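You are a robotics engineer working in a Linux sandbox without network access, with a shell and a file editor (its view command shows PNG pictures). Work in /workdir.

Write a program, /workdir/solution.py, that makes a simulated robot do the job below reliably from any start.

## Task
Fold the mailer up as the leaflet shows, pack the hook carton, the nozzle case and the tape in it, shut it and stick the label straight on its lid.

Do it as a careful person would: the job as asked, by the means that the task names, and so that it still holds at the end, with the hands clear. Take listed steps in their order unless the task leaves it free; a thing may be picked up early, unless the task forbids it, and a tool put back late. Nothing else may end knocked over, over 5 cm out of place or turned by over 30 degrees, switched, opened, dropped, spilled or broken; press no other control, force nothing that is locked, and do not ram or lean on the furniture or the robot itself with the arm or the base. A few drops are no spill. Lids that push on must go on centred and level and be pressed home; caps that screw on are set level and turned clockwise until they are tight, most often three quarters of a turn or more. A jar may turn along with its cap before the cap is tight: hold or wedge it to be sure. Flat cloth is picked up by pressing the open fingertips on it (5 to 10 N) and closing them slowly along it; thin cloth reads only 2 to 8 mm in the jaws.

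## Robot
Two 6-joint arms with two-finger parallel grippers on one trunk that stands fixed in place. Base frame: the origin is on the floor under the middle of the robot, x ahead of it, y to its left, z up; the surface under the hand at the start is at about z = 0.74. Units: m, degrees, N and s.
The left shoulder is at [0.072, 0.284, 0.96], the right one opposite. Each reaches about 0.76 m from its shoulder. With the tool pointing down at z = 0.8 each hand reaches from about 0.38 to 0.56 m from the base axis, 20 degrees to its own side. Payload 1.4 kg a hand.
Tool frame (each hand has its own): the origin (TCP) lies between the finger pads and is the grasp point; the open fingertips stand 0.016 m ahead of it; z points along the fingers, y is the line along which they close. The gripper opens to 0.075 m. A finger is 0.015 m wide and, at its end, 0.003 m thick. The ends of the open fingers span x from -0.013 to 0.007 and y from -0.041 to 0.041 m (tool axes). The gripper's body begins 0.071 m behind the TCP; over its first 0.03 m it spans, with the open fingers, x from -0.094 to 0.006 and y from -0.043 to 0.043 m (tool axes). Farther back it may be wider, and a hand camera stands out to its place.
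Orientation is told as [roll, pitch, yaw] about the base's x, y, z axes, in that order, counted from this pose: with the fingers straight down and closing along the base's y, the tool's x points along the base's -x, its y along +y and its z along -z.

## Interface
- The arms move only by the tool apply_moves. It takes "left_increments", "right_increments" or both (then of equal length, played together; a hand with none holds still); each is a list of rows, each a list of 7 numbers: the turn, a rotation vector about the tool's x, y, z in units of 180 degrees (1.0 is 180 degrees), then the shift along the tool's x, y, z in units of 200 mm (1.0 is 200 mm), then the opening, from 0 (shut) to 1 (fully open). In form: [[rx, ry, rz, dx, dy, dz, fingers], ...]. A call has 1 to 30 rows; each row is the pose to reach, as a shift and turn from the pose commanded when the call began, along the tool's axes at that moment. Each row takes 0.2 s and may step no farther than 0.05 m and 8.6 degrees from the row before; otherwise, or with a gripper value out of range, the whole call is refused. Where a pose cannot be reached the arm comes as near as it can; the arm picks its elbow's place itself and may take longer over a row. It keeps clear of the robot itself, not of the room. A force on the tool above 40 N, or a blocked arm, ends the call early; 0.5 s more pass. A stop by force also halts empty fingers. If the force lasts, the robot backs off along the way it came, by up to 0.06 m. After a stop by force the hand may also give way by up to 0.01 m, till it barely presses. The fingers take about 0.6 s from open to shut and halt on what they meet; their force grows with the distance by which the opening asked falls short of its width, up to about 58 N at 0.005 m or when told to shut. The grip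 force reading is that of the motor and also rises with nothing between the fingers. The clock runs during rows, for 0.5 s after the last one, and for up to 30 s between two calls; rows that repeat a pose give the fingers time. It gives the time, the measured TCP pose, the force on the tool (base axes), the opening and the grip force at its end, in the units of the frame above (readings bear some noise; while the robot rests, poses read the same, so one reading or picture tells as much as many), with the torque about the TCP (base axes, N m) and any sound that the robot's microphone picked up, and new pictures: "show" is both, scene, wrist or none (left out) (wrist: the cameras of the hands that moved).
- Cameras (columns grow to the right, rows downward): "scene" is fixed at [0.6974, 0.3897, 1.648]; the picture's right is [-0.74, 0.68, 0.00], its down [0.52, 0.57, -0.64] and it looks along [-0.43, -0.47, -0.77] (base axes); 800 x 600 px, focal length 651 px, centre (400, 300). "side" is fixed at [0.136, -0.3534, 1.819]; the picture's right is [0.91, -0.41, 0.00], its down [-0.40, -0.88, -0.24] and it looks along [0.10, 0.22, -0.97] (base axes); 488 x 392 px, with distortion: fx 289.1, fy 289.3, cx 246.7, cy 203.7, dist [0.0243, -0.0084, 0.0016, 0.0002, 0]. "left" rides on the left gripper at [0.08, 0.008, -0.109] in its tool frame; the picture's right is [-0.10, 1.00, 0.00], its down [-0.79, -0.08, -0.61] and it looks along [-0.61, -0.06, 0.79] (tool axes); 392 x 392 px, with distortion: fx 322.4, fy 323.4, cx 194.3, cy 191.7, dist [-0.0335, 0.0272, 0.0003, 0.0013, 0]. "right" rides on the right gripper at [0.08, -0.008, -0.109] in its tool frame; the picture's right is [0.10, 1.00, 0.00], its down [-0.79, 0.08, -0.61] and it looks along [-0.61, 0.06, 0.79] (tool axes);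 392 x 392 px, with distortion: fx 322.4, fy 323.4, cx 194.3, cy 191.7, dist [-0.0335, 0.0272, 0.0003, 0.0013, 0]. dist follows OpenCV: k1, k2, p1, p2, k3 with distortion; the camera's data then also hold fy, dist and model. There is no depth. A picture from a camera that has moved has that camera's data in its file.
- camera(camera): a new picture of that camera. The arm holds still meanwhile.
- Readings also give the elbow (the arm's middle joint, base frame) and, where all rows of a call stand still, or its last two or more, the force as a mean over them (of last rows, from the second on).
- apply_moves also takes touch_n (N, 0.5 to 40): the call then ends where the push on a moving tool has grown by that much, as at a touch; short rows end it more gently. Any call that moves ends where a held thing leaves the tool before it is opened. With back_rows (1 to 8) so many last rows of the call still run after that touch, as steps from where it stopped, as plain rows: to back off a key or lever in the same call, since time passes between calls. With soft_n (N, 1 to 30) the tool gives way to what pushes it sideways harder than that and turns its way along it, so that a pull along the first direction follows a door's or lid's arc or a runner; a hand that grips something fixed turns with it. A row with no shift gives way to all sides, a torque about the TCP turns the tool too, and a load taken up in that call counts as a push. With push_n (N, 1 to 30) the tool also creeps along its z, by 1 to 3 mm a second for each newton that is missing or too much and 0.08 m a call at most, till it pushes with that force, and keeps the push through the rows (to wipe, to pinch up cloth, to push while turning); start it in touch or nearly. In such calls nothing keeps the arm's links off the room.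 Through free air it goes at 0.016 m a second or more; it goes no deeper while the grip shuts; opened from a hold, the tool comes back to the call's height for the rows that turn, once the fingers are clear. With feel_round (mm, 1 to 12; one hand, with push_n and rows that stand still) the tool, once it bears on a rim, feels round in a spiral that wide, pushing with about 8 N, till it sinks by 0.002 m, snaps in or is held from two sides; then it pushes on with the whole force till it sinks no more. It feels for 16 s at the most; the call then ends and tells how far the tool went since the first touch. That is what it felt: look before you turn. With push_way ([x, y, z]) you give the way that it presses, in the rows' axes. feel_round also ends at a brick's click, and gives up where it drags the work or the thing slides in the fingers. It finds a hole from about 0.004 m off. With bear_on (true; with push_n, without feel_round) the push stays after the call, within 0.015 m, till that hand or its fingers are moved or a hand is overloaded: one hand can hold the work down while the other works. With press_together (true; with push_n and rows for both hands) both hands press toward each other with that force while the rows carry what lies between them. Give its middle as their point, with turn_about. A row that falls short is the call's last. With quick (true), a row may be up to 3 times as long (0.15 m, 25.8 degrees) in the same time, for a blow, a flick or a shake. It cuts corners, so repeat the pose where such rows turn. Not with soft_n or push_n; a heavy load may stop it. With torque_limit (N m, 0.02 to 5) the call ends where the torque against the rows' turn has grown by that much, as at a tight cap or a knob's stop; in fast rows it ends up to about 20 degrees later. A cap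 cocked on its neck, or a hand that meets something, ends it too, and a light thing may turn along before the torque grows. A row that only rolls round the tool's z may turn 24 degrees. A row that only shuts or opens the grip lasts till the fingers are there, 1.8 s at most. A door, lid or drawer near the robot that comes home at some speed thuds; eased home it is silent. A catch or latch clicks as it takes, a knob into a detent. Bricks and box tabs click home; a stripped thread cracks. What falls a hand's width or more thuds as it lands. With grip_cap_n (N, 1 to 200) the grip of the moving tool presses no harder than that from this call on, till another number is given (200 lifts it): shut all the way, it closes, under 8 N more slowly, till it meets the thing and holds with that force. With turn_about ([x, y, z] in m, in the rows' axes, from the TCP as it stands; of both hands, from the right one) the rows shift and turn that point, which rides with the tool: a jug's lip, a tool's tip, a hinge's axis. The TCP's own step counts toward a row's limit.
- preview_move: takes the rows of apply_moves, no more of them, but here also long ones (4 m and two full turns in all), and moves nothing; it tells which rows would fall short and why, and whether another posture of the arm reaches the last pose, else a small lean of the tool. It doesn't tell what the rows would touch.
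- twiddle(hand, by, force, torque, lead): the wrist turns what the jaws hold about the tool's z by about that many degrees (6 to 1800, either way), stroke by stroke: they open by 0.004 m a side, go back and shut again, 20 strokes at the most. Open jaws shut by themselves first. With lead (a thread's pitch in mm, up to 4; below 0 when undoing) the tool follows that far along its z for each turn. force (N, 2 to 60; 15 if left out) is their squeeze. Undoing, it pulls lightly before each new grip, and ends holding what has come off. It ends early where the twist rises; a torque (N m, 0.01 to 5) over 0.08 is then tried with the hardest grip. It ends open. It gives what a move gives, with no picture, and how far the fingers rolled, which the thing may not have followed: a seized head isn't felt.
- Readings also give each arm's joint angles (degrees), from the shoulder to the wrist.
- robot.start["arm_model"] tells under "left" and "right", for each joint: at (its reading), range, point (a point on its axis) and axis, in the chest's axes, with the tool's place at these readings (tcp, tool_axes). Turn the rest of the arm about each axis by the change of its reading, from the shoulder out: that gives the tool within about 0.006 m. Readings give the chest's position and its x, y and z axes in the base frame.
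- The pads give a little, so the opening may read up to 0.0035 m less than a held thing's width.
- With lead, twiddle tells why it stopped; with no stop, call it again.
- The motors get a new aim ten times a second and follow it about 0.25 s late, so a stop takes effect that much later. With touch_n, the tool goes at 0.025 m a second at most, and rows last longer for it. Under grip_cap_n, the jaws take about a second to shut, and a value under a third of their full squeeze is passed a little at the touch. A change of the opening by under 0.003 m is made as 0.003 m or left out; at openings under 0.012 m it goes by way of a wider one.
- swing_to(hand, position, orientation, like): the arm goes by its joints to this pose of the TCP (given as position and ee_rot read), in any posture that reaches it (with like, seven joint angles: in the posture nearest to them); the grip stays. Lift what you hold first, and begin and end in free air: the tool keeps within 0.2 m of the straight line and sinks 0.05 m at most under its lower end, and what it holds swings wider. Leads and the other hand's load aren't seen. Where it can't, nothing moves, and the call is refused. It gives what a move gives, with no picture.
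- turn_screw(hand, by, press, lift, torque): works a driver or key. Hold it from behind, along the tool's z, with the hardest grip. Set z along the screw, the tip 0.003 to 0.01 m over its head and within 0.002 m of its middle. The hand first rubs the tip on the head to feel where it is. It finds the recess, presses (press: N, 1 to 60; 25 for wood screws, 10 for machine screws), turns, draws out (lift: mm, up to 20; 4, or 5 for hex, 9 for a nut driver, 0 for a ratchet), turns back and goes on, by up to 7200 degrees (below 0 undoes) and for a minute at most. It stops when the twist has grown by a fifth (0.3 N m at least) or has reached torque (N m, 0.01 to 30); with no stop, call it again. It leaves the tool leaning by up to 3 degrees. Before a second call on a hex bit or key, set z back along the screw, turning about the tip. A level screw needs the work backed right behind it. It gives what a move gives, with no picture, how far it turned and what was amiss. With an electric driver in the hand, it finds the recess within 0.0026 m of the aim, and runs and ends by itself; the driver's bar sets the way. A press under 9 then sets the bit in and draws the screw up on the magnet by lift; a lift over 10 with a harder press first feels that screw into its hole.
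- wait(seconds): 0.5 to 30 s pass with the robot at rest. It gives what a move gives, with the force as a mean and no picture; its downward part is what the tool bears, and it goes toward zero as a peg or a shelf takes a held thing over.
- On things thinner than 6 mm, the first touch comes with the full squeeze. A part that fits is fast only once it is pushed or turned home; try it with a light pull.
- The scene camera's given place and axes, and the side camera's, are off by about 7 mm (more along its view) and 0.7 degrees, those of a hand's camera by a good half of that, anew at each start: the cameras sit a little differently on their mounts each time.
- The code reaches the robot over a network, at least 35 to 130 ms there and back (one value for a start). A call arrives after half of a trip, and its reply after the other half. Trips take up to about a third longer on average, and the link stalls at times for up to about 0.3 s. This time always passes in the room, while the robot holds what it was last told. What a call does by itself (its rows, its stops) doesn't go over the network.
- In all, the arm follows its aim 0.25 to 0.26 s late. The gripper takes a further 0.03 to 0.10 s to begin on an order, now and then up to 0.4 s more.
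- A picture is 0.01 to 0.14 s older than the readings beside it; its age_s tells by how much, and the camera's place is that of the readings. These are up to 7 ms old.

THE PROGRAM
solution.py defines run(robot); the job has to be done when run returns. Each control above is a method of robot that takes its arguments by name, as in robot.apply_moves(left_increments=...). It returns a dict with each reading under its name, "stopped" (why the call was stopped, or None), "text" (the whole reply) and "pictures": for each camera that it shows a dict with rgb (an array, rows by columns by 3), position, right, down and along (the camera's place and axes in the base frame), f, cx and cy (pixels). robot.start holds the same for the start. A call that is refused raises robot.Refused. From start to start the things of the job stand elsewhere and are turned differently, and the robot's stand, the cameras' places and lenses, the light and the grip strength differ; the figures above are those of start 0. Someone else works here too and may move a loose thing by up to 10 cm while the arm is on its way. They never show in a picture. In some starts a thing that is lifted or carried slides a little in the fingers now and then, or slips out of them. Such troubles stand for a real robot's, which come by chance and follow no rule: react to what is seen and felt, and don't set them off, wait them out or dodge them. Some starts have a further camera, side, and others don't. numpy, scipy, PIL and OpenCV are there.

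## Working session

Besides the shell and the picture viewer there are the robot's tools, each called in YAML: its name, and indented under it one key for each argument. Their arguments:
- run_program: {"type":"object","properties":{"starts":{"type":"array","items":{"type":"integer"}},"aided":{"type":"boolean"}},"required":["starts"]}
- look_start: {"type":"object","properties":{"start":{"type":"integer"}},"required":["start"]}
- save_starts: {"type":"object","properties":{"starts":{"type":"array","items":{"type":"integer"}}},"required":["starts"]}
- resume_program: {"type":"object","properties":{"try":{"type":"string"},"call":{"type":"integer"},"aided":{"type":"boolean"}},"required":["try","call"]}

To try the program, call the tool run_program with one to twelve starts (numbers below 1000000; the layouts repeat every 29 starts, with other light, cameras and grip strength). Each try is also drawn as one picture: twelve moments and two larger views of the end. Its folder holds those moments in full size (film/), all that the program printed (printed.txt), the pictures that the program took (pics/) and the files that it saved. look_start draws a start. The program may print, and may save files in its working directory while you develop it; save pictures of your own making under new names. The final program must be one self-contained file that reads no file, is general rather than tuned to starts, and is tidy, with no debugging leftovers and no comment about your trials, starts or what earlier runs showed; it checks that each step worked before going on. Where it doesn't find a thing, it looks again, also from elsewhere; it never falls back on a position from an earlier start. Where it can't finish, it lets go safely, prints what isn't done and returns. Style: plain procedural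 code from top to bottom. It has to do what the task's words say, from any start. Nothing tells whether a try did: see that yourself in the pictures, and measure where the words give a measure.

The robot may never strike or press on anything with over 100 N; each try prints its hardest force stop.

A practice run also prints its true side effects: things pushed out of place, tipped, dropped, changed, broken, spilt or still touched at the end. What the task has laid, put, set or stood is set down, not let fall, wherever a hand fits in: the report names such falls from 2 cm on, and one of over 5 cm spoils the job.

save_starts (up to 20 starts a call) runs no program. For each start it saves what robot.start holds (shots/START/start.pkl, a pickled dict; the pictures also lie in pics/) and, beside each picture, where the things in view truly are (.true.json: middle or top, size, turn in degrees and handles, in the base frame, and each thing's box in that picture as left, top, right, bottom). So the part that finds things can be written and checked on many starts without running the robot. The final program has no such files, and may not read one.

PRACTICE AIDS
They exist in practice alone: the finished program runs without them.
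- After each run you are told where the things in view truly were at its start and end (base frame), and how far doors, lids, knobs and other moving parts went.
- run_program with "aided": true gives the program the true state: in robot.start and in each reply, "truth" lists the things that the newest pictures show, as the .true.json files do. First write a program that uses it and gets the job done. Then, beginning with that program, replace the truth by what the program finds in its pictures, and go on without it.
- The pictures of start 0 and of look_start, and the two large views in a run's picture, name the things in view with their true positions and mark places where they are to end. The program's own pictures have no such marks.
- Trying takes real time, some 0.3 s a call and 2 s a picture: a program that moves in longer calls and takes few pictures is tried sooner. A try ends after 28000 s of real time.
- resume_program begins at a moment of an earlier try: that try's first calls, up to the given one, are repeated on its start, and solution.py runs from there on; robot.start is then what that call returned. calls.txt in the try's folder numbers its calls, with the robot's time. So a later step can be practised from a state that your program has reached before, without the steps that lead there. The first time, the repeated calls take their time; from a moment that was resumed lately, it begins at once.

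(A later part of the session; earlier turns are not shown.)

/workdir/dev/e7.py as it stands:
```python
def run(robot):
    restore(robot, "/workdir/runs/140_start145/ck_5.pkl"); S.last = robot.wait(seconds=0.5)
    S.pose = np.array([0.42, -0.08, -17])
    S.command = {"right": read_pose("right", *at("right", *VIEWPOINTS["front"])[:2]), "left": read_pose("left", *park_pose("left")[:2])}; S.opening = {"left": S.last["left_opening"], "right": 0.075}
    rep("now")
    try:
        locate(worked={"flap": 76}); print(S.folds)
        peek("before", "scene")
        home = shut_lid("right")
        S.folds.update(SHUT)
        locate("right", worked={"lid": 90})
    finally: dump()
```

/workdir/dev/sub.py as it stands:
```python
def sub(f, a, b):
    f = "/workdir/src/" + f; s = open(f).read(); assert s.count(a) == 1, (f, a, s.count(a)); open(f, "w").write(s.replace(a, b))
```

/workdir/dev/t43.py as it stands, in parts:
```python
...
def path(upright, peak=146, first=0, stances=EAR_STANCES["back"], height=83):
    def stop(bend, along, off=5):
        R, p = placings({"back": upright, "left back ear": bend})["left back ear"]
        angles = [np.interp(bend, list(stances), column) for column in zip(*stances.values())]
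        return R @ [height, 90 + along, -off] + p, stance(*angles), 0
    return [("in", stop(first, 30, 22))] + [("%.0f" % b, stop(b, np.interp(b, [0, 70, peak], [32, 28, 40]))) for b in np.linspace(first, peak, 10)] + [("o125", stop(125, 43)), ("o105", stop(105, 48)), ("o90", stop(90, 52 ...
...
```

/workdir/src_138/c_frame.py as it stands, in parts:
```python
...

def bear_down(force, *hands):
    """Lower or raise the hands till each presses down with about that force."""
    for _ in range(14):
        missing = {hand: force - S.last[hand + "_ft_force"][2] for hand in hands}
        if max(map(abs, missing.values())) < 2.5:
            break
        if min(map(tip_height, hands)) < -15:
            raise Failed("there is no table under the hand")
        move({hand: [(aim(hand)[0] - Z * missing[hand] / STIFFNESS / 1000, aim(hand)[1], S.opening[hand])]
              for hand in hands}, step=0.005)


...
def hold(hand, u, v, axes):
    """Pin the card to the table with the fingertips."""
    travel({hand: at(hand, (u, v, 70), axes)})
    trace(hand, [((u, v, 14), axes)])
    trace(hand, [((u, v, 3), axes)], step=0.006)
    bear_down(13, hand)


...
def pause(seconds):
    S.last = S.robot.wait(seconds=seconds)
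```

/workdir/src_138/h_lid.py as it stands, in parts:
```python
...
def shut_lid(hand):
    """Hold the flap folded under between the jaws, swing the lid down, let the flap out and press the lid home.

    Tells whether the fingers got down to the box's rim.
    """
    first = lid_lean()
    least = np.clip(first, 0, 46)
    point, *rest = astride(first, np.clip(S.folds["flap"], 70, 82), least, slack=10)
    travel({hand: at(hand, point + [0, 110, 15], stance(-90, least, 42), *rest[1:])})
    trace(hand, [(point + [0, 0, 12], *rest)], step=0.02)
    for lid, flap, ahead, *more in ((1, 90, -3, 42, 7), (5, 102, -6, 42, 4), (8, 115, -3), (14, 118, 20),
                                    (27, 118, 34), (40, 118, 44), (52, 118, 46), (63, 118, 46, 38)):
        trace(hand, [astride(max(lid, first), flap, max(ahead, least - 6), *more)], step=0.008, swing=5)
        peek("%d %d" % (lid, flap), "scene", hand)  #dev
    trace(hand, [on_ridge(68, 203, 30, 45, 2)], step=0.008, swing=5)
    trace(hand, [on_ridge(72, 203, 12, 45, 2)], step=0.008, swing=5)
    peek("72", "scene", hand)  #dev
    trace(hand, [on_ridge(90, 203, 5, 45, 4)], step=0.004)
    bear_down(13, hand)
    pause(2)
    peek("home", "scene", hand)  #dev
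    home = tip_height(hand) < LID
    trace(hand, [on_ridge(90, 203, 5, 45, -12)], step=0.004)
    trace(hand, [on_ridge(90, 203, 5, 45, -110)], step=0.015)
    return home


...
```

```bash
cd /workdir && cat src/a_base.py && cat src/z_run.py && cat dev/devlib.py && cat mk.sh rel.sh
```

```text
"""Fold a roll-end mailer, pack three things in it, shut it and label it.

Lengths are in metres unless a name or comment says mm; angles are in degrees.
The mailer's frame has its origin on the table under the middle of the base panel,
u toward the lid, v to the left and z up.
"""
import re
from collections import namedtuple
from types import SimpleNamespace

import cv2
import numpy as np
from scipy.ndimage import map_coordinates
from scipy.optimize import least_squares
from scipy.spatial.transform import Rotation

HANDS = ("left", "right")
SIGN = {"left": 1, "right": -1}
TABLE = 0.74
JAW = 0.075
STIFFNESS = 4.5  # of an arm against an upward push at its stiffest, N per mm
JOINT_STIFFNESS = np.array([250, 350, 170, 15, 14, 11])  # N m per radian
X, Y, Z = np.eye(3)
DOWN = np.diag([-1.0, 1.0, -1.0])
TIP = np.array([0.0, 0.0, 0.016])
LIMITS = np.array([[-148, 173], [-88, 118], [25, 175], [-88, 88], [2, 178], [-118, 118]], float)
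UPPER_ARM, FOREARM, WRIST_LINK = 0.264, (0.245, 0.06), 0.074
WRIST = np.array([-0.044, 0.0, -0.1663])

S = SimpleNamespace()


class Failed(Exception):
    """A step that did not work and cannot be made good."""


# ---------------------------------------------------------------- geometry

def turn(axis, degrees):
    """Rotation matrix about a unit axis."""
    return cv2.Rodrigues(np.asarray(axis, float) * np.radians(degrees))[0]


def turn_of(R):
    """Rotation vector of a matrix, in degrees."""
    return Rotation.from_matrix(R).as_rotvec(degrees=True)


def unit(v):
    return np.asarray(v, float) / np.linalg.norm(v)


def from_angles(angles):
    return Rotation.from_euler("xyz", angles, degrees=True).as_matrix() @ DOWN


# ---------------------------------------------------------------- arms

def joints(hand, p, R):
    """Joint angles for a tool pose; beyond the arm's length, those of the stretched arm."""
    s = SIGN[hand]
    wrist = p + R @ WRIST - [0.06, 0.3 * s, 0.96]
    heading = np.arctan2(wrist[1], wrist[0])
    out = np.array([np.cos(heading), np.sin(heading), 0.0])
    across = np.array([-out[1], out[0], 0.0])
    pitch = np.arctan2(R[:, 2] @ out, R[2, 2]) % (2 * np.pi)
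    link = np.sin(pitch) * out + np.cos(pitch) * Z
    hinge = np.cos(pitch) * -out + np.sin(pitch) * Z
    end = wrist - WRIST_LINK * link
    r, h, fore = end @ out - 0.02, end[2], np.hypot(*FOREARM)
    cosine = (r * r + h * h - UPPER_ARM ** 2 - fore ** 2) / (2 * UPPER_ARM * fore)
    bend = np.arccos(np.clip(cosine, -1, 1))
    shoulder = np.arctan2(r, h) - np.arctan2(fore * np.sin(bend), UPPER_ARM + fore * np.cos(bend))
    elbow = bend + np.arctan2(FOREARM[1], FOREARM[0])
    lean = np.pi / 2 + s * np.arcsin(np.clip(R[:, 2] @ across, -1, 1))
    roll = s * np.arctan2(-R[:, 1] @ hinge, -R[:, 0] @ hinge)
    return np.degrees([-s * heading, shoulder, elbow, pitch - shoulder - elbow, lean, roll])


def arm_chain(hand, q):
    """Points along the arm from its shoulder to its wrist at these joint angles, and the tool's axes."""
    s = SIGN[hand]
    R = turn(Z, -s * q[0])
    chain = [np.array([0.06, 0.3 * s, 0.96]) + 0.02 * R[:, 0]]
    for angle, bulge, link in zip(q[1:4], (0, FOREARM[1], 0.055), (UPPER_ARM * Z, FOREARM[0] * Z - FOREARM[1] * X, WRIST_LINK * Z)):
        R = R @ turn(Y, angle)
        chain += [chain[-1] + R @ [-bulge, 0, 0.06], chain[-1] + R @ link]
    return chain, R @ turn(X, -s * (q[4] - 90)) @ turn(Z, -s * q[5])


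def tool_pose(hand, q):
    chain, R = arm_chain(hand, q)
    return chain[-1] - R @ WRIST, R


def room(hand, p, R):
    """Degrees left to the nearest joint limit at this pose."""
    q = joints(hand, p, R)
    return min((q - LIMITS[:, 0]).min(), (LIMITS[:, 1] - q).min())


def leeway(hand, p, R):
    """Spare mm between the gripper or its camera and the robot's platform and shoulders; joint limits count likewise."""
    points = p + np.array([[-0.044, 0, -0.09], [-0.044, 0, -0.16], [-0.044, 0, -0.2], [0.07, 0, -0.12]]) @ R.T
    points[:, 1] = np.abs(points[:, 1])
    gaps = [np.linalg.norm(np.maximum(np.abs(points - centre) - half, 0), axis=1)
            for centre, half in (([0, 0, 0.82], [0.15, 0.432, 0.03]), ([0.06, 0.3, 0.92], [0.05, 0.05, 0.08]))]
    return min(4 * (room(hand, *read_pose(hand, p, R)) - 3), (1000 * np.array(gaps) - [68, 68, 68, 50]).min())


def within_reach(hand, choices, what):
    """Of (poses, result) pairs, the first result whose poses all have leeway, or else the one that lacks least."""
    best = (-12, None)
    for poses, result in choices:
        least = min(leeway(hand, *pose[:2]) for pose in poses)
        if least > 0:
            return result
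        best = max(best, (least, result), key=lambda choice: choice[0])
    if best[1] is None:
        raise Failed("the %s is out of reach" % what)
    return best[1]


def true_pose(hand, p, R, errors=None):
    """Where the tool really is when the motors read this pose.

    The errors are six joint offsets, a shift of the arm's foot (mm) and the sag of two joints.
    """
    e = S.errors[hand] if errors is None else errors
    q = joints(hand, p, R)
    beyond = p - tool_pose(hand, q)[0] if q[2] < LIMITS[2, 0] else 0
    q = q + e[:6]
    q[2] += e[9] * np.sin(np.radians(q[1] + q[2]))
    q[3] += e[10] * np.sin(np.radians(q[1] + q[2] + q[3]))
    p, R = tool_pose(hand, q)
    return p + beyond + e[6:9] / 1000, R


def read_pose(hand, p, R):
    """The pose to command so that the tool really gets to this one."""
    aim_p, aim_R = p, R
    for _ in range(3):
        got_p, got_R = true_pose(hand, aim_p, aim_R)
        aim_p, aim_R = aim_p + p - got_p, R @ got_R.T @ aim_R
    return aim_p, Rotation.from_matrix(aim_R).as_matrix()


def reading(hand):
    return np.array(S.last[hand + "_position"]), from_angles(S.last[hand + "_ee_rot"])


def where(hand):
    """The true pose of the TCP now."""
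    return true_pose(hand, *reading(hand))


def aim(hand):
    """The true pose that the hand was last sent to."""
    return true_pose(hand, *S.command[hand])


def rows_between(ways, step, swing):
    """Cut each hand's list of (place, axes, opening) into equally many short rows; low over the table they are shorter."""
    rows = {hand: [] for hand in ways}
    now = {hand: aim(hand) for hand in ways}
    for index in range(max(len(way) for way in ways.values())):
        goal = {hand: way[min(index, len(way) - 1)] for hand, way in ways.items()}
        shift = {hand: goal[hand][0] - now[hand][0] for hand in ways}
        spin = {hand: turn_of(goal[hand][1] @ now[hand][1].T) for hand in ways}
        stride = min(step, 0.02) if min(goal[hand][0][2] for hand in ways) < TABLE + 0.1 else step
        count = max(max(np.linalg.norm(shift[h]) / stride, np.linalg.norm(spin[h]) / swing) for h in ways)
        count = max(1, int(np.ceil(count - 0.01)))
        for hand in ways:
            for part in np.arange(1, count + 1) / count:
                pose = now[hand][0] + part * shift[hand], turn(spin[hand], part) @ now[hand][1]
                rows[hand].append((*read_pose(hand, *pose), goal[hand][2]))
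            now[hand] = goal[hand][:2]
    return rows


def send(rows, **options):
    """One call of up to 30 rows. Tells why it stopped early, if it did."""
    increments = {}
    for hand in rows:
        p0, R0 = S.command[hand]
        increments[hand + "_increments"] = [
            [*(turn_of(R0.T @ R) / 180), *(R0.T @ (p - p0) / 0.2), float(np.clip(opening / JAW, 0, 1))]
            for p, R, opening in rows[hand]]
    S.last = S.robot.apply_moves(**increments, **options)
    S.heard += re.findall(r"click|thud", S.last["text"])
    stopped = S.last["stopped"]
    shorts = re.findall(r"(left|right) hand out of reach.*?\(row (\d+):.*?short by ([\d.]+) m", S.last["text"])
    for hand in rows:
        p, R, S.opening[hand] = rows[hand][int(shorts[0][1]) - 1 if shorts else -1]
        S.command[hand] = reading(hand) if stopped else (p, R)
    # A row that falls short ends the call; the command then lies so much nearer to where the hand is.
    for hand, _, missing in shorts:
        (p, R), (read_p, read_R) = S.command[hand], reading(hand)
        part = min(1, (float(missing) + 0.002) / (np.linalg.norm(read_p - p) + 1e-6))
        S.command[hand] = p + part * (read_p - p), turn(turn_of(read_R @ R.T), part) @ R
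    if stopped:
        # A stop also takes the load off the idle hand, which may be holding the mailer down.
        for hand in set(HANDS) - set(rows):
            before, S.command[hand] = aim(hand), reading(hand)
            if np.linalg.norm(before[0] - aim(hand)[0]) > 0.004 and "left the tool" in stopped:
                send(rows_between({hand: [(*before, S.opening[hand])]}, 0.01, 5))
    return stopped or shorts and "out of reach"


def move(ways, step=0.035, swing=7.5, rest=0, **options):
    """Take one or both hands through their waypoints; False if they stopped or fell short.

    Whatever slips off the fingers ends a call; the move then goes on.
    """
    rows = rows_between(ways, step, swing)
    rows = {hand: way + way[-1:] * rest for hand, way in rows.items()}
    while all(rows.values()):
        S.stopped = send({hand: way[:30] for hand, way in rows.items()}, **options)
        slipped = re.search(r"row (\d+).*left the tool", S.stopped or "")
        if slipped:
            ahead = {hand: way[int(slipped[1]) - 1:] for hand, way in rows.items()}
            rows = rows_between({hand: [(*true_pose(hand, p, R), opening) for p, R, opening in way]
                                 for hand, way in ahead.items()}, step, swing)
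        elif S.stopped:
            return False
        else:
            rows = {hand: way[30:] for hand, way in rows.items()}
    return True


def go(hand, p, R, opening=None, **options):
    return move({hand: [(p, R, S.opening[hand] if opening is None else opening)]}, **options)


def travel(goals, **options):
    """Take hands through free air to their waypoints by turning each joint evenly."""
    ways = {}
    for hand, (p, R, opening) in goals.items():
        between = np.linspace(joints(hand, *aim(hand)), joints(hand, p, R), 5)[1:-1]
        ways[hand] = [(*tool_pose(hand, q), opening) for q in between] + [(p, R, opening)]
    return move(ways, step=0.045, **options)


def park_pose(hand):
    return np.array([0.29, 0.38 * SIGN[hand], 0.97]), DOWN, S.opening[hand]


def park(*hands):
    travel({hand: park_pose(hand) for hand in hands})


def begin(robot):
    S.robot, S.last, S.heard = robot, robot.start, []
    S.command = {hand: reading(hand) for hand in HANDS}
    S.opening = {hand: S.last[hand + "_opening"] for hand in HANDS}
    S.errors = {hand: np.zeros(17) for hand in HANDS}
    S.fixed = {name: camera_of(picture) for name, picture in robot.start["pictures"].items() if name not in HANDS}
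    S.play = {name: (2, 0.5) if name in HANDS else (12, 1.2) for name in robot.start["pictures"]}
    S.folds, S.locked, S.mount = dict.fromkeys(HINGES, 0.0), set(), {}
    for hand in HANDS:
        camera, (p, R) = camera_of(robot.start["pictures"][hand]), reading(hand)
        S.mount[hand] = camera._replace(p=R.T @ (camera.p - p), R=R.T @ camera.R)




# ---------------------------------------------------------------- the job

def withdraw():
    """Let go of whatever the hands hold and take them clear."""
    for hand in HANDS:
        try:
            let_go(hand, min(75, S.last[hand + "_opening"] * 1000 + 20), 50)
            p, R = aim(hand)
            go(hand, np.r_[p[:2], max(p[2], TABLE + 0.16)], R)
            park(hand)
        except S.robot.Refused:
            print("The %s hand could not be taken clear." % hand)


def run(robot):
    steps = [(find_mailer, "finding the mailer"), (raise_walls, "raising the front and back wall"),
             (prepare_sides, "folding the ears in"), (lock_sides, "locking the side walls"), (pack, "packing"),
             (crease_lid, "folding the flap and the wings"), (close, "shutting the lid"), (label, "labelling")]
    begin(robot)
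    for index, (step, _) in enumerate(steps):
        try:
            step()
        except (Failed, robot.Refused) as reason:
            withdraw()
            print("Stopped: %s. Not done: %s." % (reason, ", ".join(name for _, name in steps[index:])))
            return
    print("The mailer is folded, packed, shut and labelled.")
# ---------------------------------------------------------------- dev only
import pickle, time, os
np.set_printoptions(precision=1, suppress=True, linewidth=200)
LOG = []
_print0 = print; _OUT = []
def print(*a, **k):
    if not _OUT: _OUT.append(open("out.txt", "w"))
    _print0(*a, **k, file=_OUT[0], flush=True)
_T0 = time.time()
_look0 = look
def look(name):
    r = S.robot.camera(camera=name)
    v = View(name, hand_camera(name, reading(name)) if name in HANDS else S.fixed[name], balanced(r["pictures"][name]["rgb"]), {h: (*where(h), S.last[h + "_opening"]) for h in HANDS})
    S.truth = r.get("truth")
    LOG.append(dict(tag=getattr(S, "tag", ""), name=name, cam=tuple(v.camera), rgb=r["pictures"][name]["rgb"], truth=S.truth, t=S.last["t"], hands={h: (*where(h), S.last[h + "_opening"]) for h in HANDS}, pose=getattr(S, "pose", None), folds=dict(getattr(S, "folds", {}))))
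    return v
def dump():
    pickle.dump(LOG, open("log.pkl", "wb"))
class Counting:
    def __init__(self, robot, n=0): self.r = robot; self.n = n; self.start = robot.start
    def __getattr__(self, k):
        f = getattr(self.r, k)
        if k == "Refused": return f
        def g(**kw):
            self.n += 1
            return f(**kw)
        return g
def checkpoint(name):
    d = {k: v for k, v in vars(S).items() if k != "robot"}
    d["last"] = {k: v for k, v in d["last"].items() if k != "pictures"}
    d["fixed"] = {k: tuple(v) for k, v in S.fixed.items()}; d["mount"] = {k: tuple(v) for k, v in S.mount.items()}
    d["calls"] = S.robot.n
    pickle.dump(d, open(f"ck_{name}.pkl", "wb"))
    print("CK", name, "call", S.robot.n, "t", S.last["t"], "wall %.0f" % (time.time() - _T0))
def restore(robot, path):
    vars(S).update(pickle.load(open(path, "rb")))
    S.fixed = {k: Camera(*v) for k, v in S.fixed.items()}; S.mount = {k: Camera(*v) for k, v in S.mount.items()}
    S.robot = Counting(robot, S.calls); S.heard = []
    if not hasattr(S, "play"): S.play = {n: (2, 0.5) if n in HANDS else (1, 0.03) for n in (*HANDS, *S.fixed)}
def local(p):
    o, A = frame_of(S.pose)
    return A.T @ (p - o) * 1000
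def rep(tag, *hands):
    o, A = frame_of(S.pose)
    for h in hands or HANDS:
        p, R = where(h); pa, Ra = aim(h)
        print(tag, h[0], "tip", local(p + R @ TIP), "lag", A.T @ (p + R @ TIP - pa - Ra @ TIP) * 1000, "rot", A.T @ turn_of(R @ Ra.T), "F", A.T @ S.last[h + "_ft_force"], "op %.1f" % (S.last[h + "_opening"] * 1000), S.last["stopped"] or "", *[l for l in S.last["text"].split("\n") if "reach" in l or "sound" in l or "click" in l])
def angles(tag, *cams):
    S.tag = tag; T = {}
    for c in cams or ("scene",):
        look(c)
        T.update({t["name"]: t for t in S.truth or []})
    m = T.get("mailer")
    short = lambda n: "".join(w[0] for w in n.split()[1:]).upper()
    print(tag, "TRUE", m and (np.round(np.array(m["centre"]) * 1000), m["yaw"] + 90, m["tilt"]), " ".join("%s=%.0f" % (short(n), t["now"]) for n, t in sorted(T.items()) if "now" in t and abs(t["now"]) > 1))
    return T
def tell(tag, *hands):
    T = {t["name"]: t for t in S.last.get("truth") or []}
    m = T.get("mailer")
    short = lambda n: "".join(w[0] for w in n.split()[1:]).upper()
    print(tag, "t%.0f" % S.last["t"], m and ((local(np.array(m["centre"]))[:2]), "%.0f" % (m["yaw"] + 90 - S.pose[2]), m["tilt"]), " ".join("%s=%.0f" % (short(n), t["now"]) for n, t in sorted(T.items()) if "now" in t and abs(t["now"]) > 1))
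    for h in hands: rep("   ", h)
    return T
_move0 = move
def move(ways, **kw):
    for h, way in ways.items():
        r = [round(room(h, *read_pose(h, *w[:2]))) for w in way]
        if min(r) < 3: print("ROOM", h, r)
    ok = _move0(ways, **kw)
    if not ok:
        print("SHORT", S.stopped, [l for l in S.last["text"].split("\n") if "reach" in l])
        S.shorts = getattr(S, "shorts", 0) + 1
        if S.shorts > 9: raise Failed("too many stops")
    return ok
_send0 = send
def send(rows, **kw):
    r = _send0(rows, **kw)
    if r: print("STOP", r[:70])
    for l in S.last["text"].split("\n"):
        if any(k in l for k in ("sound", "click", "heard", "thud")): print("SOUND", l)
    return r
FULL = {"front": "front wall", "back": "back wall", "lid": "lid", "flap": "tuck flap"}
for _h in HANDS: FULL.update({_h + " front ear": _h + " front ear", _h + " back ear": _h + " back ear", _h + " wing": _h + " lid wing", _h + " outer": _h + " outer wall", _h + " top": _h + " wall top", _h + " inner": _h + " inner wall"})
def preview(hand, stops):
    p0, R0 = S.command[hand]; rows = []
    for st in stops:
        p, R, op = at(hand, *st); p, R = read_pose(hand, p, R)
        rows.append([*(turn_of(R0.T @ R) / 180), *(R0.T @ (p - p0) / 0.2), op / JAW])
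    return S.robot.preview_move(**{hand + "_increments": rows})

def peek(tag, cam, *hands):
    S.tag = tag; look(cam)
    short = lambda n: "".join(w[0] for w in n.split()[1:]).upper()
    print(tag, " ".join("%s=%.1f" % (short(t["name"]), t["now"]) for t in sorted(S.truth or [], key=lambda t: t["name"]) if "now" in t and abs(t["now"]) > 2))
    for h in hands: rep("    ", h)
import sys
SH = {k: "".join(w[0] for w in k.split()).upper() if " " in k else k for k in FULL}
def recent(n=4): return {t["name"]: t for e in LOG[-n:] for t in e["truth"] or []}
def truth_pose(T):
    A, B, yaws = [], [], []
    for k, uv in (("front", (-54, 0)), ("back", (54, 0)), ("left outer", (0, 93.3)), ("right outer", (0, -93.3))):
        if "mailer " + FULL[k] in T: A.append(uv); B.append(np.array(T["mailer " + FULL[k]]["pivot"][:2]) * 1000)
    if "mailer" in T: A.append((0, 0)); B.append(np.array(T["mailer"]["centre"][:2]) * 1000); yaws.append((T["mailer"]["yaw"] + 180) % 180 - 90)
    for k in ("front", "back", "lid", "flap"):
        if "mailer " + FULL[k] in T: a = np.array(T["mailer " + FULL[k]]["axis"]); a = a * np.sign(a[1]); yaws.append(np.degrees(np.arctan2(-a[0], a[1])))
    if not A and "mailer lid" in T and getattr(S, "folds", {}).get("back", 0) > 87: A.append((54, 0)); B.append(np.array(T["mailer lid"]["pivot"][:2]) * 1000)
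    if not A or not yaws: return None
    yaw = np.mean(yaws); return np.r_[(np.array(B) - np.array(A) @ turn(Z, yaw)[:2, :2].T).mean(0) / 1000, yaw]
def gauged(p, yaw):
    m, g = S.anchor, S.gauge
    return np.r_[m[:2] + g[:2] + turn(Z, g[2])[:2, :2] @ (np.array(p[:2]) - m[:2]), yaw + g[2]]
_locate0 = locate
def locate(*hands, **kw):
    f = sys._getframe(1); S.tag = "%s:%d" % (f.f_code.co_name, f.f_lineno - f.f_code.co_firstlineno)
    before, old = S.pose, dict(S.folds)
    try: return _locate0(*hands, **kw)
    finally:
        n = len(S.fixed) + 2; T = recent(n); tp = truth_pose(T)
        for e in LOG[-n:]: e["worked"] = dict(kw.get("worked", ())); e["fit"] = S.state; e["locked"] = set(S.locked)
        err = "" if tp is None or not hasattr(S, "gauge") else (S.pose - gauged(tp, tp[2])) * [1000, 1000, 1]
        tr = {k: T["mailer " + n]["now"] for k, n in FULL.items() if "mailer " + n in T}
        show = [k for k in HINGES if k in kw.get("worked", ()) or abs(S.folds[k] - old[k]) > 3 or k in tr and abs(tr[k] - S.folds[k]) > 4]
        d = turn(Z, -before[2])[:2, :2] @ (S.pose - before)[:2] * 1000
        print(S.tag, "c%d t%.0f" % (S.robot.n, S.last["t"]), "(%.0f %.0f %.0f)" % (*S.pose[:2] * 1000, S.pose[2]), "moved %.0f %.0f %.0f" % (*d, S.pose[2] - before[2]), "err", err, "tilt %.1f" % np.hypot(*S.state[3:5]), "sh %.2f" % S.share,
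              " ".join("%s=%.0f%s" % (SH[k], S.folds[k], "/%.0f" % tr[k] if k in tr else "") for k in show))
def judge(name, place):
    t = recent(1).get(name)
    if t: e = place - gauged(t["centre"], t["yaw"] + (90 if name == "label" else 0)); print("  spot error", e[:2] * 1000, "%.0f" % ((e[2] + 90) % 180 - 90))
def show_items():
    T = recent(); m = truth_pose(T); line = ""
    for n in GOODS:
        if n in T and m is not None:
            t = T[n]; q = turn(Z, -m[2]) @ (np.array(t["centre"]) - [*m[:2], TABLE]) * 1000
            if abs(q[1]) < 120: line += " %s %.0f %.0f %.0f y%.0f t%.0f" % (n[:4], *q, (t["yaw"] - m[2] + 90) % 180 - 90, t["tilt"])
    print("  items", line)
def lab(tag, *cams):
    S.tag = tag
    for c in cams: look(c)
    T = recent(len(cams) or 1); t = T.get("label"); f = T.get("mailer lid")
    if t and f and np.hypot(*(np.array(t["centre"]) - f["pivot"])[:2]) < 0.12:
        a = np.array(f["axis"]) * np.sign(f["axis"][1]); yw = np.degrees(np.arctan2(-a[0], a[1]))
        d = turn(Z, -yw) @ (np.array(t["centre"]) - f["pivot"]) * 1000 + [54, 0, 0]
        print(tag, "TRUE label", d, "yaw %.0f" % (t["yaw"] + 90 - yw), "tilt", t["tilt"], "z", (np.array(t["foot_top_z"]) - TABLE) * 1000, "lid", f["now"])
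    else: print(tag, t and (t["centre"], t["yaw"], t["tilt"], t["foot_top_z"]))
def first(robot):
    begin(Counting(robot)); find_mailer(); S.tag = "start"
    tp = truth_pose(recent(len(S.fixed)))
    if tp is not None: S.anchor, S.gauge = tp, S.pose - tp; print("gauge", S.gauge * [1000, 1000, 1], "pose", S.pose * [1000, 1000, 1])
def chain(robot, begin_at=0, stop_at=99, ck=None):
    try:
        if ck: restore(robot, ck)
        else: first(robot); checkpoint("0")
        for i, stage in list(enumerate(STAGES))[begin_at:stop_at]:
            stage(); checkpoint(str(i + 1)); _print0(i + 1, S.robot.n, end="; ")
    except Failed as e: print("FAILED", e); _print0("FAILED", e)
    except Exception:
        import traceback; print(traceback.format_exc()); _print0("ERROR", traceback.format_exc()[-300:])
    finally: dump()
STAGES = [raise_walls, prepare_sides, lock_sides, pack, crease_lid, close, label]
def revive(robot, run, ck, tag, calls):
    """State of an earlier try just after the locate with this tag."""
    restore(robot, "/workdir/runs/%s/ck_%s.pkl" % (run, ck)); S.robot.n = calls
    e = [e for e in pickle.load(open("/workdir/runs/%s/log.pkl" % run, "rb")) if e["tag"] == tag][-1]
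    S.last = robot.start if "left_position" in robot.start else robot.wait(seconds=0.5)
    S.pose = e["pose"]; p, R, op = at("left", *VIEWPOINTS["side"])
    S.command = {"left": read_pose("left", p, R), "right": reading("right")}; S.opening = {"left": op, "right": 0}
    st = e["fit"]; S.pose, S.folds, S.locked = np.r_[st[:2] / 1000, st[5]], dict(zip(HINGES, st[6:])), e["locked"]
#!/bin/bash
cd /workdir; cat src/*.py dev/devlib.py ${1:-dev/e1.py} > solution.py; python3 -m py_compile solution.py
#!/bin/bash
cd /workdir; cat src/*.py | grep -v '#dev$' > solution.py; python3 -m py_compile solution.py
```

```bash
cd /workdir && cat src/d_z_place.py && ls runs | tail -20 && cat runs/146_start145/printed.txt | tail -40
```

```text
# ---------------------------------------------------------------- room on the table

# What the mailer and the hands take up low over the table in each part of the job (u, v in mm).
FOOTPRINTS = {
    "flat": [(-120, -140), (-55, -228), (55, -228), (120, -201), (197, -138), (283, -70), (283, 70), (197, 138),
             (55, 228), (-55, 228), (-120, 140)],
    "walls": [(-120, -207), (-55, -228), (55, -228), (55, 228), (-55, 228), (-120, 180)],
    "right side": [(-90, -130), (-15, -250), (45, -250), (55, 228), (-55, 228)],
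    "left side": [(-180, 215), (-45, 330), (80, 330), (180, 270), (60, -130), (-60, -130)],
    "wings": [(-60, -110), (60, -110), (75, 300), (15, 300), (-180, 110)],
    "box": [(-60, -100), (60, -100), (60, 180), (-180, 180)]}


def gap_between(*outlines):
    """Distance between two outlines; below 0, how deep one reaches into the other."""
    return min(-cv2.pointPolygonTest(np.float32(other), point.tolist(), True) for corners, other in (outlines, outlines[::-1])
               for point in np.linspace(corners, np.roll(corners, -1, 0), 8).reshape(-1, 2))


def free_y(footprint, spots, low, high):
    """The y, near the present one, at which a footprint clears the tray and the feeder at each (x, yaw)."""
    def merit(y):
        gap = min(gap_between(FOOTPRINTS[footprint] @ turn(Z, yaw)[:2, :2].T / 1000 + [x, y], obstacle)
                  for x, yaw in spots for obstacle in S.obstacles)
        return min(gap, 0.035) - 0.05 * abs(y - S.pose[1])

    return max(np.arange(low, high + 0.001, 0.005), key=merit)


def note_obstacles(views):
    """Outlines of the tray, in which the things lie in a row, and of the feeder with its label."""
    goods, label = np.array([search(name, views)[:2] for name in GOODS]), search("label", views)
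    row = max((a - b for a in goods for b in goods), key=np.linalg.norm)
    S.obstacles = [patch(*bounds) @ turn(Z, yaw)[:2, :2].T / 1000 + centre for bounds, yaw, centre in (
        ((-130, 130, -65, 65), np.degrees(np.arctan2(row[1], row[0])), goods.mean(0)), ((-46, 96, -60, 60), label[2], label[:2]))]


def drag_blank(goal):
    """Slide the flat blank to a new pose under both hands' fingertips, sideways first, making up for what the arms give."""
    start, axes = S.pose, stance(-90, 5, 15)
    nearest = max(0.37, S.edge + 0.03 + max(0, start[0] - goal[0]))
    along = {hand: np.clip(1000 * (nearest - at(hand, (0, 115, 0), axes)[0][0]), -75, 85) for hand in HANDS}
    travel({hand: at(hand, (along[hand], 115, 70), axes) for hand in HANDS})
    move({hand: [at(hand, (along[hand], 115, 14), axes)] for hand in HANDS}, step=0.01)
    bear_down(12, *HANDS)
    landed = {hand: where(hand)[0] - at(hand, (along[hand], 115, 0), axes)[0] for hand in HANDS}
    aside, poses = np.array([start[0], goal[1], start[2]]), []
    for a, b in ((start, aside), (aside, goal)):
        poses += [*np.linspace(a, b, int(np.abs((b - a) / [0.03, 0.03, 6]).max()) + 2)[1:], b]
    for S.pose in poses:
        ways = {}
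        for hand in HANDS:
            p, R, _ = at(hand, (along[hand], 115, 0), axes)
            p = p + landed[hand] + np.clip(aim(hand)[0] - where(hand)[0], -0.02, 0.02)
            ways[hand] = [(np.r_[p[:2], aim(hand)[0][2]], R, 0)]
        move(ways, step=0.01, swing=3)
        bear_down(12, *HANDS)
    rep("dragged")  #dev
    move({hand: [(where(hand)[0], aim(hand)[1], 0), at(hand, (along[hand], 115, 90), axes)] for hand in HANDS}, step=0.015)
    park(*HANDS)


def see_blank():
    """Set the flat blank's rough pose; gives the fixed cameras' views."""
    views = [look(name) for name in S.fixed]
    score, S.pose = find_blank(views)
    if score < 0.4 * len(views):
        score, S.pose = find_blank(views + [look(hand) for hand in HANDS])
    print("blank %.2f" % score, S.pose * [1000, 1000, 1])  #dev
    if score < 0.4 * len(views):
        raise Failed("the flat mailer is not found")
    return views


def note_edge():
    """The table is only known to reach as near to the robot as the blank lay at first: nothing is pressed nearer."""
    pictures = S.robot.start["pictures"]
    _, first = find_blank([View(name, camera, balanced(pictures[name]["rgb"]), {}) for name, camera in S.fixed.items()])
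    S.edge = min(first[0] - 0.12, 0.352)
    S.home = max(0.39, S.edge + 0.072)


def find_mailer():
    """Bring the blank within easy reach, and use it as the target that calibrates the arms and the cameras."""
    move({hand: [park_pose(hand)] for hand in HANDS}, step=0.045)
    note_obstacles(see_blank())
    note_edge()
    for attempt in range(6):
        x = max(np.clip(S.pose[0], 0.3, 0.35), S.edge + 0.03)
        goal = np.array([x, free_y("flat", [(x, 4)], -0.13, 0.1), 4])
        if attempt < 4 and (np.abs(S.pose - goal) > [0.021, 0.016, 4.5]).any():
            drag_blank(goal)
            see_blank()
            continue
        pose, surveys = S.pose, {hand: survey(hand, S.pose) for hand in HANDS}
        views = see_blank()
        print("sightings", [len(sightings) for sightings, _ in surveys.values()])  #dev
        if (np.abs(S.pose - pose) < [0.008, 0.008, 3]).all() and min(len(sightings) for sightings, _ in surveys.values()) > 3:
            break
    else:
        raise Failed("the mailer is not seen well enough")
    S.pose = calibrate(pose, surveys)
    for view in views:
        camera, _, count = fit_outline(view, S.pose, reach=15)
        if count >= 110:
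            S.fixed[view.name], S.play[view.name] = camera, (1, 0.03)
    note_obstacles([view._replace(camera=S.fixed[view.name]) for view in views])
    note_edge()
135_start170
135_start173
136_start129
137_start129
138_start155
139_start145
139_start146
139_start147
139_start148
139_start149
139_start150
139_start151
139_start152
139_start153
139_start154
139_start157
139_start166
140_start145
140_start153
146_start145
```

```bash
cd /workdir && python3 - <<'E'
import sys; sys.path.insert(0,'dev')
from sub import sub
sub('h_lid.py', '''    for lid, flap, ahead, *more in ((1, 90, -3, 42, 7), (5, 102, -6, 42, 4), (8, 115, -3), (14, 118, 20),
                                    (27, 118, 34), (40, 118, 44), (52, 118, 46), (63, 118, 46, 38)):''',
'''    for lid, flap, ahead, *more in ((first, 94 - min(first, 0), -4, 42, 10), (5, 102, -6, 42, 4), (8, 115, -3), (14, 118, 20),
                                    (27, 118, 34), (40, 118, 44), (52, 118, 46), (63, 118, 46, 38)):''')
sub('h_lid.py', '''    bear_down(13, hand)
    pause(2)''', '''    bear_down(13, hand, most=6)
    pause(2)''')
sub('c_frame.py', '''def bear_down(force, *hands):
    """Lower or raise the hands till each presses down with about that force."""
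    for _ in range(14):''', '''def bear_down(force, *hands, most=14):
    """Lower or raise the hands, in so many steps at most, till each presses down with about that force."""
    for _ in range(most):''')
E
./mk.sh dev/e7.py; cat runs/146_start145/out.txt | cut -c1-200; cat dev/e4.py dev/e6.py
```

```text
now l tip [-260.2  403.2  213.8] lag [-1.4  1.3 -0.2] rot [ 0.3  0.1 -0.1] F [0.5 0.3 0. ] op 74.9 
now r tip [-69.8 -71.5 160.9] lag [0.2 0.5 0.9] rot [ 0.4  0.2 -0.1] F [-1.3 -0.8 -0.6] op 74.9 
run:6 c619 t838 (419 -80 -18) moved -1 -0 -1 err [-0.8  1.8  0.3] tilt 0.4 sh 0.99 flap=77/78 LW=88/86
{'front': np.float64(90.53537356034934), 'back': np.float64(89.33664213089232), 'lid': np.float64(-11.77530364584712), 'flap': np.float64(76.9799025717909), 'left front ear': np.float64(89.49591342738
before BW=90.1 FW=89.6 LLW=85.6 L=-12.5 RFE=89.5 RIW=97.2 RLW=83.9 ROW=89.6 RWT=82.1 TF=77.5
1 90 BW=90.1 FW=89.6 LLW=85.6 LWT=82.4 L=-6.5 RIW=97.2 RLW=83.9 ROW=89.6 RWT=82.1 TF=96.8
     r tip [ 40.8  -0.  174.4] lag [ 5.4 -0.   4.5] rot [ 0.6 -1.1 -0.2] F [ 3.6 -0.5  6.6] op 49.0 
5 102 BW=90.7 LIW=96.9 LLW=85.6 LWT=82.4 L=-13.1 RIW=97.2 RLW=83.9 ROW=89.6 RWT=82.1 TF=104.7
     r tip [ 48.5   1.  169. ] lag [20.5  1.  12.3] rot [ 1.3 -5.3 -0.6] F [ 1.6 -5.9 15.5] op 49.0 
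8 115 BW=91.2 LIW=96.9 LLW=85.6 LWT=82.4 L=-20.6 RIW=97.2 RLW=83.9 ROW=89.6 RWT=82.1 TF=119.7
     r tip [ 61.9   0.9 161.9] lag [38.   0.9 15.1] rot [ 0.7 -9.3 -0.6] F [ 5.4 -3.4 16. ] op 41.3 
14 118 BW=91.2 FW=89.6 LIW=96.9 LLW=85.6 LWT=82.4 L=-3.8 RIW=97.2 RLW=83.9 RWT=82.1 TF=121.1
     r tip [ 36.6   1.1 162.6] lag [20.9  1.1 15.1] rot [ 0.8 -5.3 -1.1] F [ 2.  -0.5 10.9] op 41.6 
27 118 BW=91.2 FW=89.6 LIW=96.9 LLW=85.6 LWT=82.4 L=9.6 RIW=97.2 RLW=83.9 RWT=82.1 TF=122.1
     r tip [ 15.6   0.8 156.1] lag [17.2  0.8 19. ] rot [ 0.6 -5.5 -1.7] F [-0.5  0.4 10.8] op 41.6 
40 118 BW=90.7 FW=89.6 LIW=96.9 LLW=87.0 LWT=82.4 L=32.3 RIW=97.2 RLW=87.1 RWT=82.1 TF=115.5
     r tip [ -1.5  -0.3 142.9] lag [14.2 -0.3 21.2] rot [ 0.8 -5.3 -2.2] F [-3.2 -1.5 10.3] op 41.6 
52 118 FW=89.6 LIW=96.9 LLW=88.4 LWT=82.4 L=57.4 RIW=97.2 RLW=88.4 ROW=89.6 RWT=82.1 TF=82.3
     r tip [-18.8  -1.3 109.7] lag [ 4.6 -1.3  6.2] rot [ 0.  -1.4 -0.8] F [-1.3 -0.4  4.4] op 38.7 
63 118 FW=89.6 LIW=96.9 LLW=88.6 LWT=82.4 L=66.7 RIW=97.2 RLW=88.6 ROW=89.6 RWT=82.1 TF=77.8
     r tip [-23.9  -0.9  94.4] lag [ 3.  -0.9  5.5] rot [ 0.3 -1.2 -0.7] F [-0.4 -0.2  3.3] op 38.7 
72 FW=89.6 LIW=96.9 LLW=88.5 LWT=82.4 L=59.7 RIW=97.2 RLW=88.5 ROW=89.6 RWT=82.1 TF=82.3
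     r tip [-47.9  -0.3  88.1] lag [ 0.  -0.3  1.3] rot [ 0.1 -0.2 -0.1] F [-2.9 -2.9  0.9] op 44.5 
home FW=89.6 LIW=96.9 LOW=89.6 LWT=82.4 L=38.0 RIW=97.2 RLW=87.8 ROW=89.6 RWT=82.1 TF=97.1
     r tip [-53.7  -1.3  26.4] lag [-0.8 -1.3  1.4] rot [ 0.   0.5 -0.5] F [-0.2  0.4  1.4] op 44.5 
wide search, share 0.16
run:10 c665 t880 (460 -93 -15) moved 42 0 3 err [-0.8  1.   0.4] tilt 0.1 sh 0.97 lid=28/28 flap=80/77 RW=86/86
def run(robot):
    chain(robot)
def run(robot):
    if int(robot.start["right_position"][0] * 1e4) % 3 == 0: robot.start["pictures"].pop("side", None); print("NO SIDE")
    chain(robot)
```

resume_program:
  try: "139_start145"
  call: 635
  aided: true

```text
start 145: the program ran to its end; ended at 871 s after 39 calls; force stops 0; side effects: none; picture: runs/147_start145/film.png
truly, at the start (base frame, m): mailer middle [0.306, -0.111, 0.741], turned -69.0 degrees; hook carton middle [0.336, -0.546, 0.752], turned 154.0 degrees; mailer inside top [0.31, -0.11, 0.743], turned -69.0 degrees; nozzle case middle [0.375, -0.477, 0.752], turned 144.0 degrees; tape middle [0.415, -0.407, 0.752], turned -30.0 degrees; label middle [0.34, 0.285, 0.815], turned -98.0 degrees; mailer left outer wall middle [0.26, 0.006, 0.741], turned to -0.0 degrees (shut 90.0, open 0.0); mailer left wall top middle [0.247, 0.04, 0.741], turned to 0.0 degrees (shut 90.0, open 0.0); mailer left back ear middle [0.344, 0.026, 0.741], turned to 0.0 degrees (shut 90.0, open 0.0); mailer left front ear middle [0.185, -0.036, 0.741], turned to -0.0 degrees (shut 90.0, open 0.0); mailer left inner wall middle [0.234, 0.073, 0.741], turned to 0.0 degrees (shut 90.0, open 0.0); mailer right front ear middle [0.268, -0.248, 0.741], turned to -0.0 degrees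 (shut 90.0, open 0.0); mailer back wall middle [0.387, -0.08, 0.741], turned to -0.0 degrees (shut 90.0, open 0.0); mailer right inner wall middle [0.377, -0.295, 0.741], turned to 0.0 degrees (shut 90.0, open 0.0); mailer front wall middle [0.226, -0.142, 0.741], turned to 0.0 degrees (shut 90.0, open 0.0); mailer right wall top middle [0.365, -0.262, 0.741], turned to 0.0 degrees (shut 90.0, open 0.0)
truly, at the end (base frame, m): label middle [0.34, 0.285, 0.815], turned -98.0 degrees; mailer right wall top middle [0.392, -0.17, 0.807], turned to 82.1 degrees (shut 90.0, open 0.0); mailer right outer wall middle [0.391, -0.173, 0.774], turned to 89.6 degrees (shut 90.0, open 0.0); mailer right lid wing middle [0.396, -0.163, 0.78], turned to 89.1 degrees (shut 90.0, open 0.0); mailer right inner wall middle [0.393, -0.166, 0.775], turned to 97.2 degrees (shut 90.0, open 0.0); mailer lid middle [0.42, -0.084, 0.804], turned to 91.4 degrees (shut 90.0, open 0.0); mailer front wall middle [0.368, -0.067, 0.774], turned to 89.2 degrees (shut 90.0, open 0.0); mailer tuck flap middle [0.371, -0.068, 0.773], turned to 88.2 degrees (shut 90.0, open 0.0); mailer back wall middle [0.471, -0.101, 0.774], turned to 91.2 degrees (shut 90.0, open 0.0); label feeder middle [0.377, 0.28, 0.777], turned -98.0 degrees; mailer left wall top middle [0.448, 0.002, 0.807], turned to 82.4 degrees (shut 90.0, open 0.0); mailer left inner wall middle [0.447, -0.002, 0.775], turned to 96.9 degrees (shut 90.0, open 0.0); order tray middle [0.375, -0.477, 0.746], turned 150.0 degrees; mailer left outer wall middle [0.449, 0.005, 0.774], turned to 89.6 degrees (shut 90.0, open 0.0); mailer leaflet middle [0.751, -0.125, 0.873], turned -89.0 degrees
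truly, parts that move: mailer left outer wall turns from 90 (shut) to 0 (open) degrees: -0 at the start, -0 to 89.6 on the way, 89.6 at the end; mailer left wall top turns from 90 (shut) to 0 (open) degrees: 0 at the start, 0 to 82.4 on the way, 82.4 at the end; mailer left back ear turns from 90 (shut) to 0 (open) degrees: 0 at the start, 0 to 0 on the way, 0 at the end; mailer left front ear turns from 90 (shut) to 0 (open) degrees: -0 at the start, -0 to -0 on the way, -0 at the end; mailer left inner wall turns from 90 (shut) to 0 (open) degrees: 0 at the start, 0 to 96.9 on the way, 96.9 at the end; mailer right front ear turns from 90 (shut) to 0 (open) degrees: -0 at the start, -0 to 89.5 on the way, 89.5 at the end; mailer back wall turns from 90 (shut) to 0 (open) degrees: -0 at the start, -0 to 91.2 on the way, 91.2 at the end; mailer right inner wall turns from 90 (shut) to 0 (open) degrees: 0 at the start, 0 to 97.2 on the way, 97.2 at the end
```

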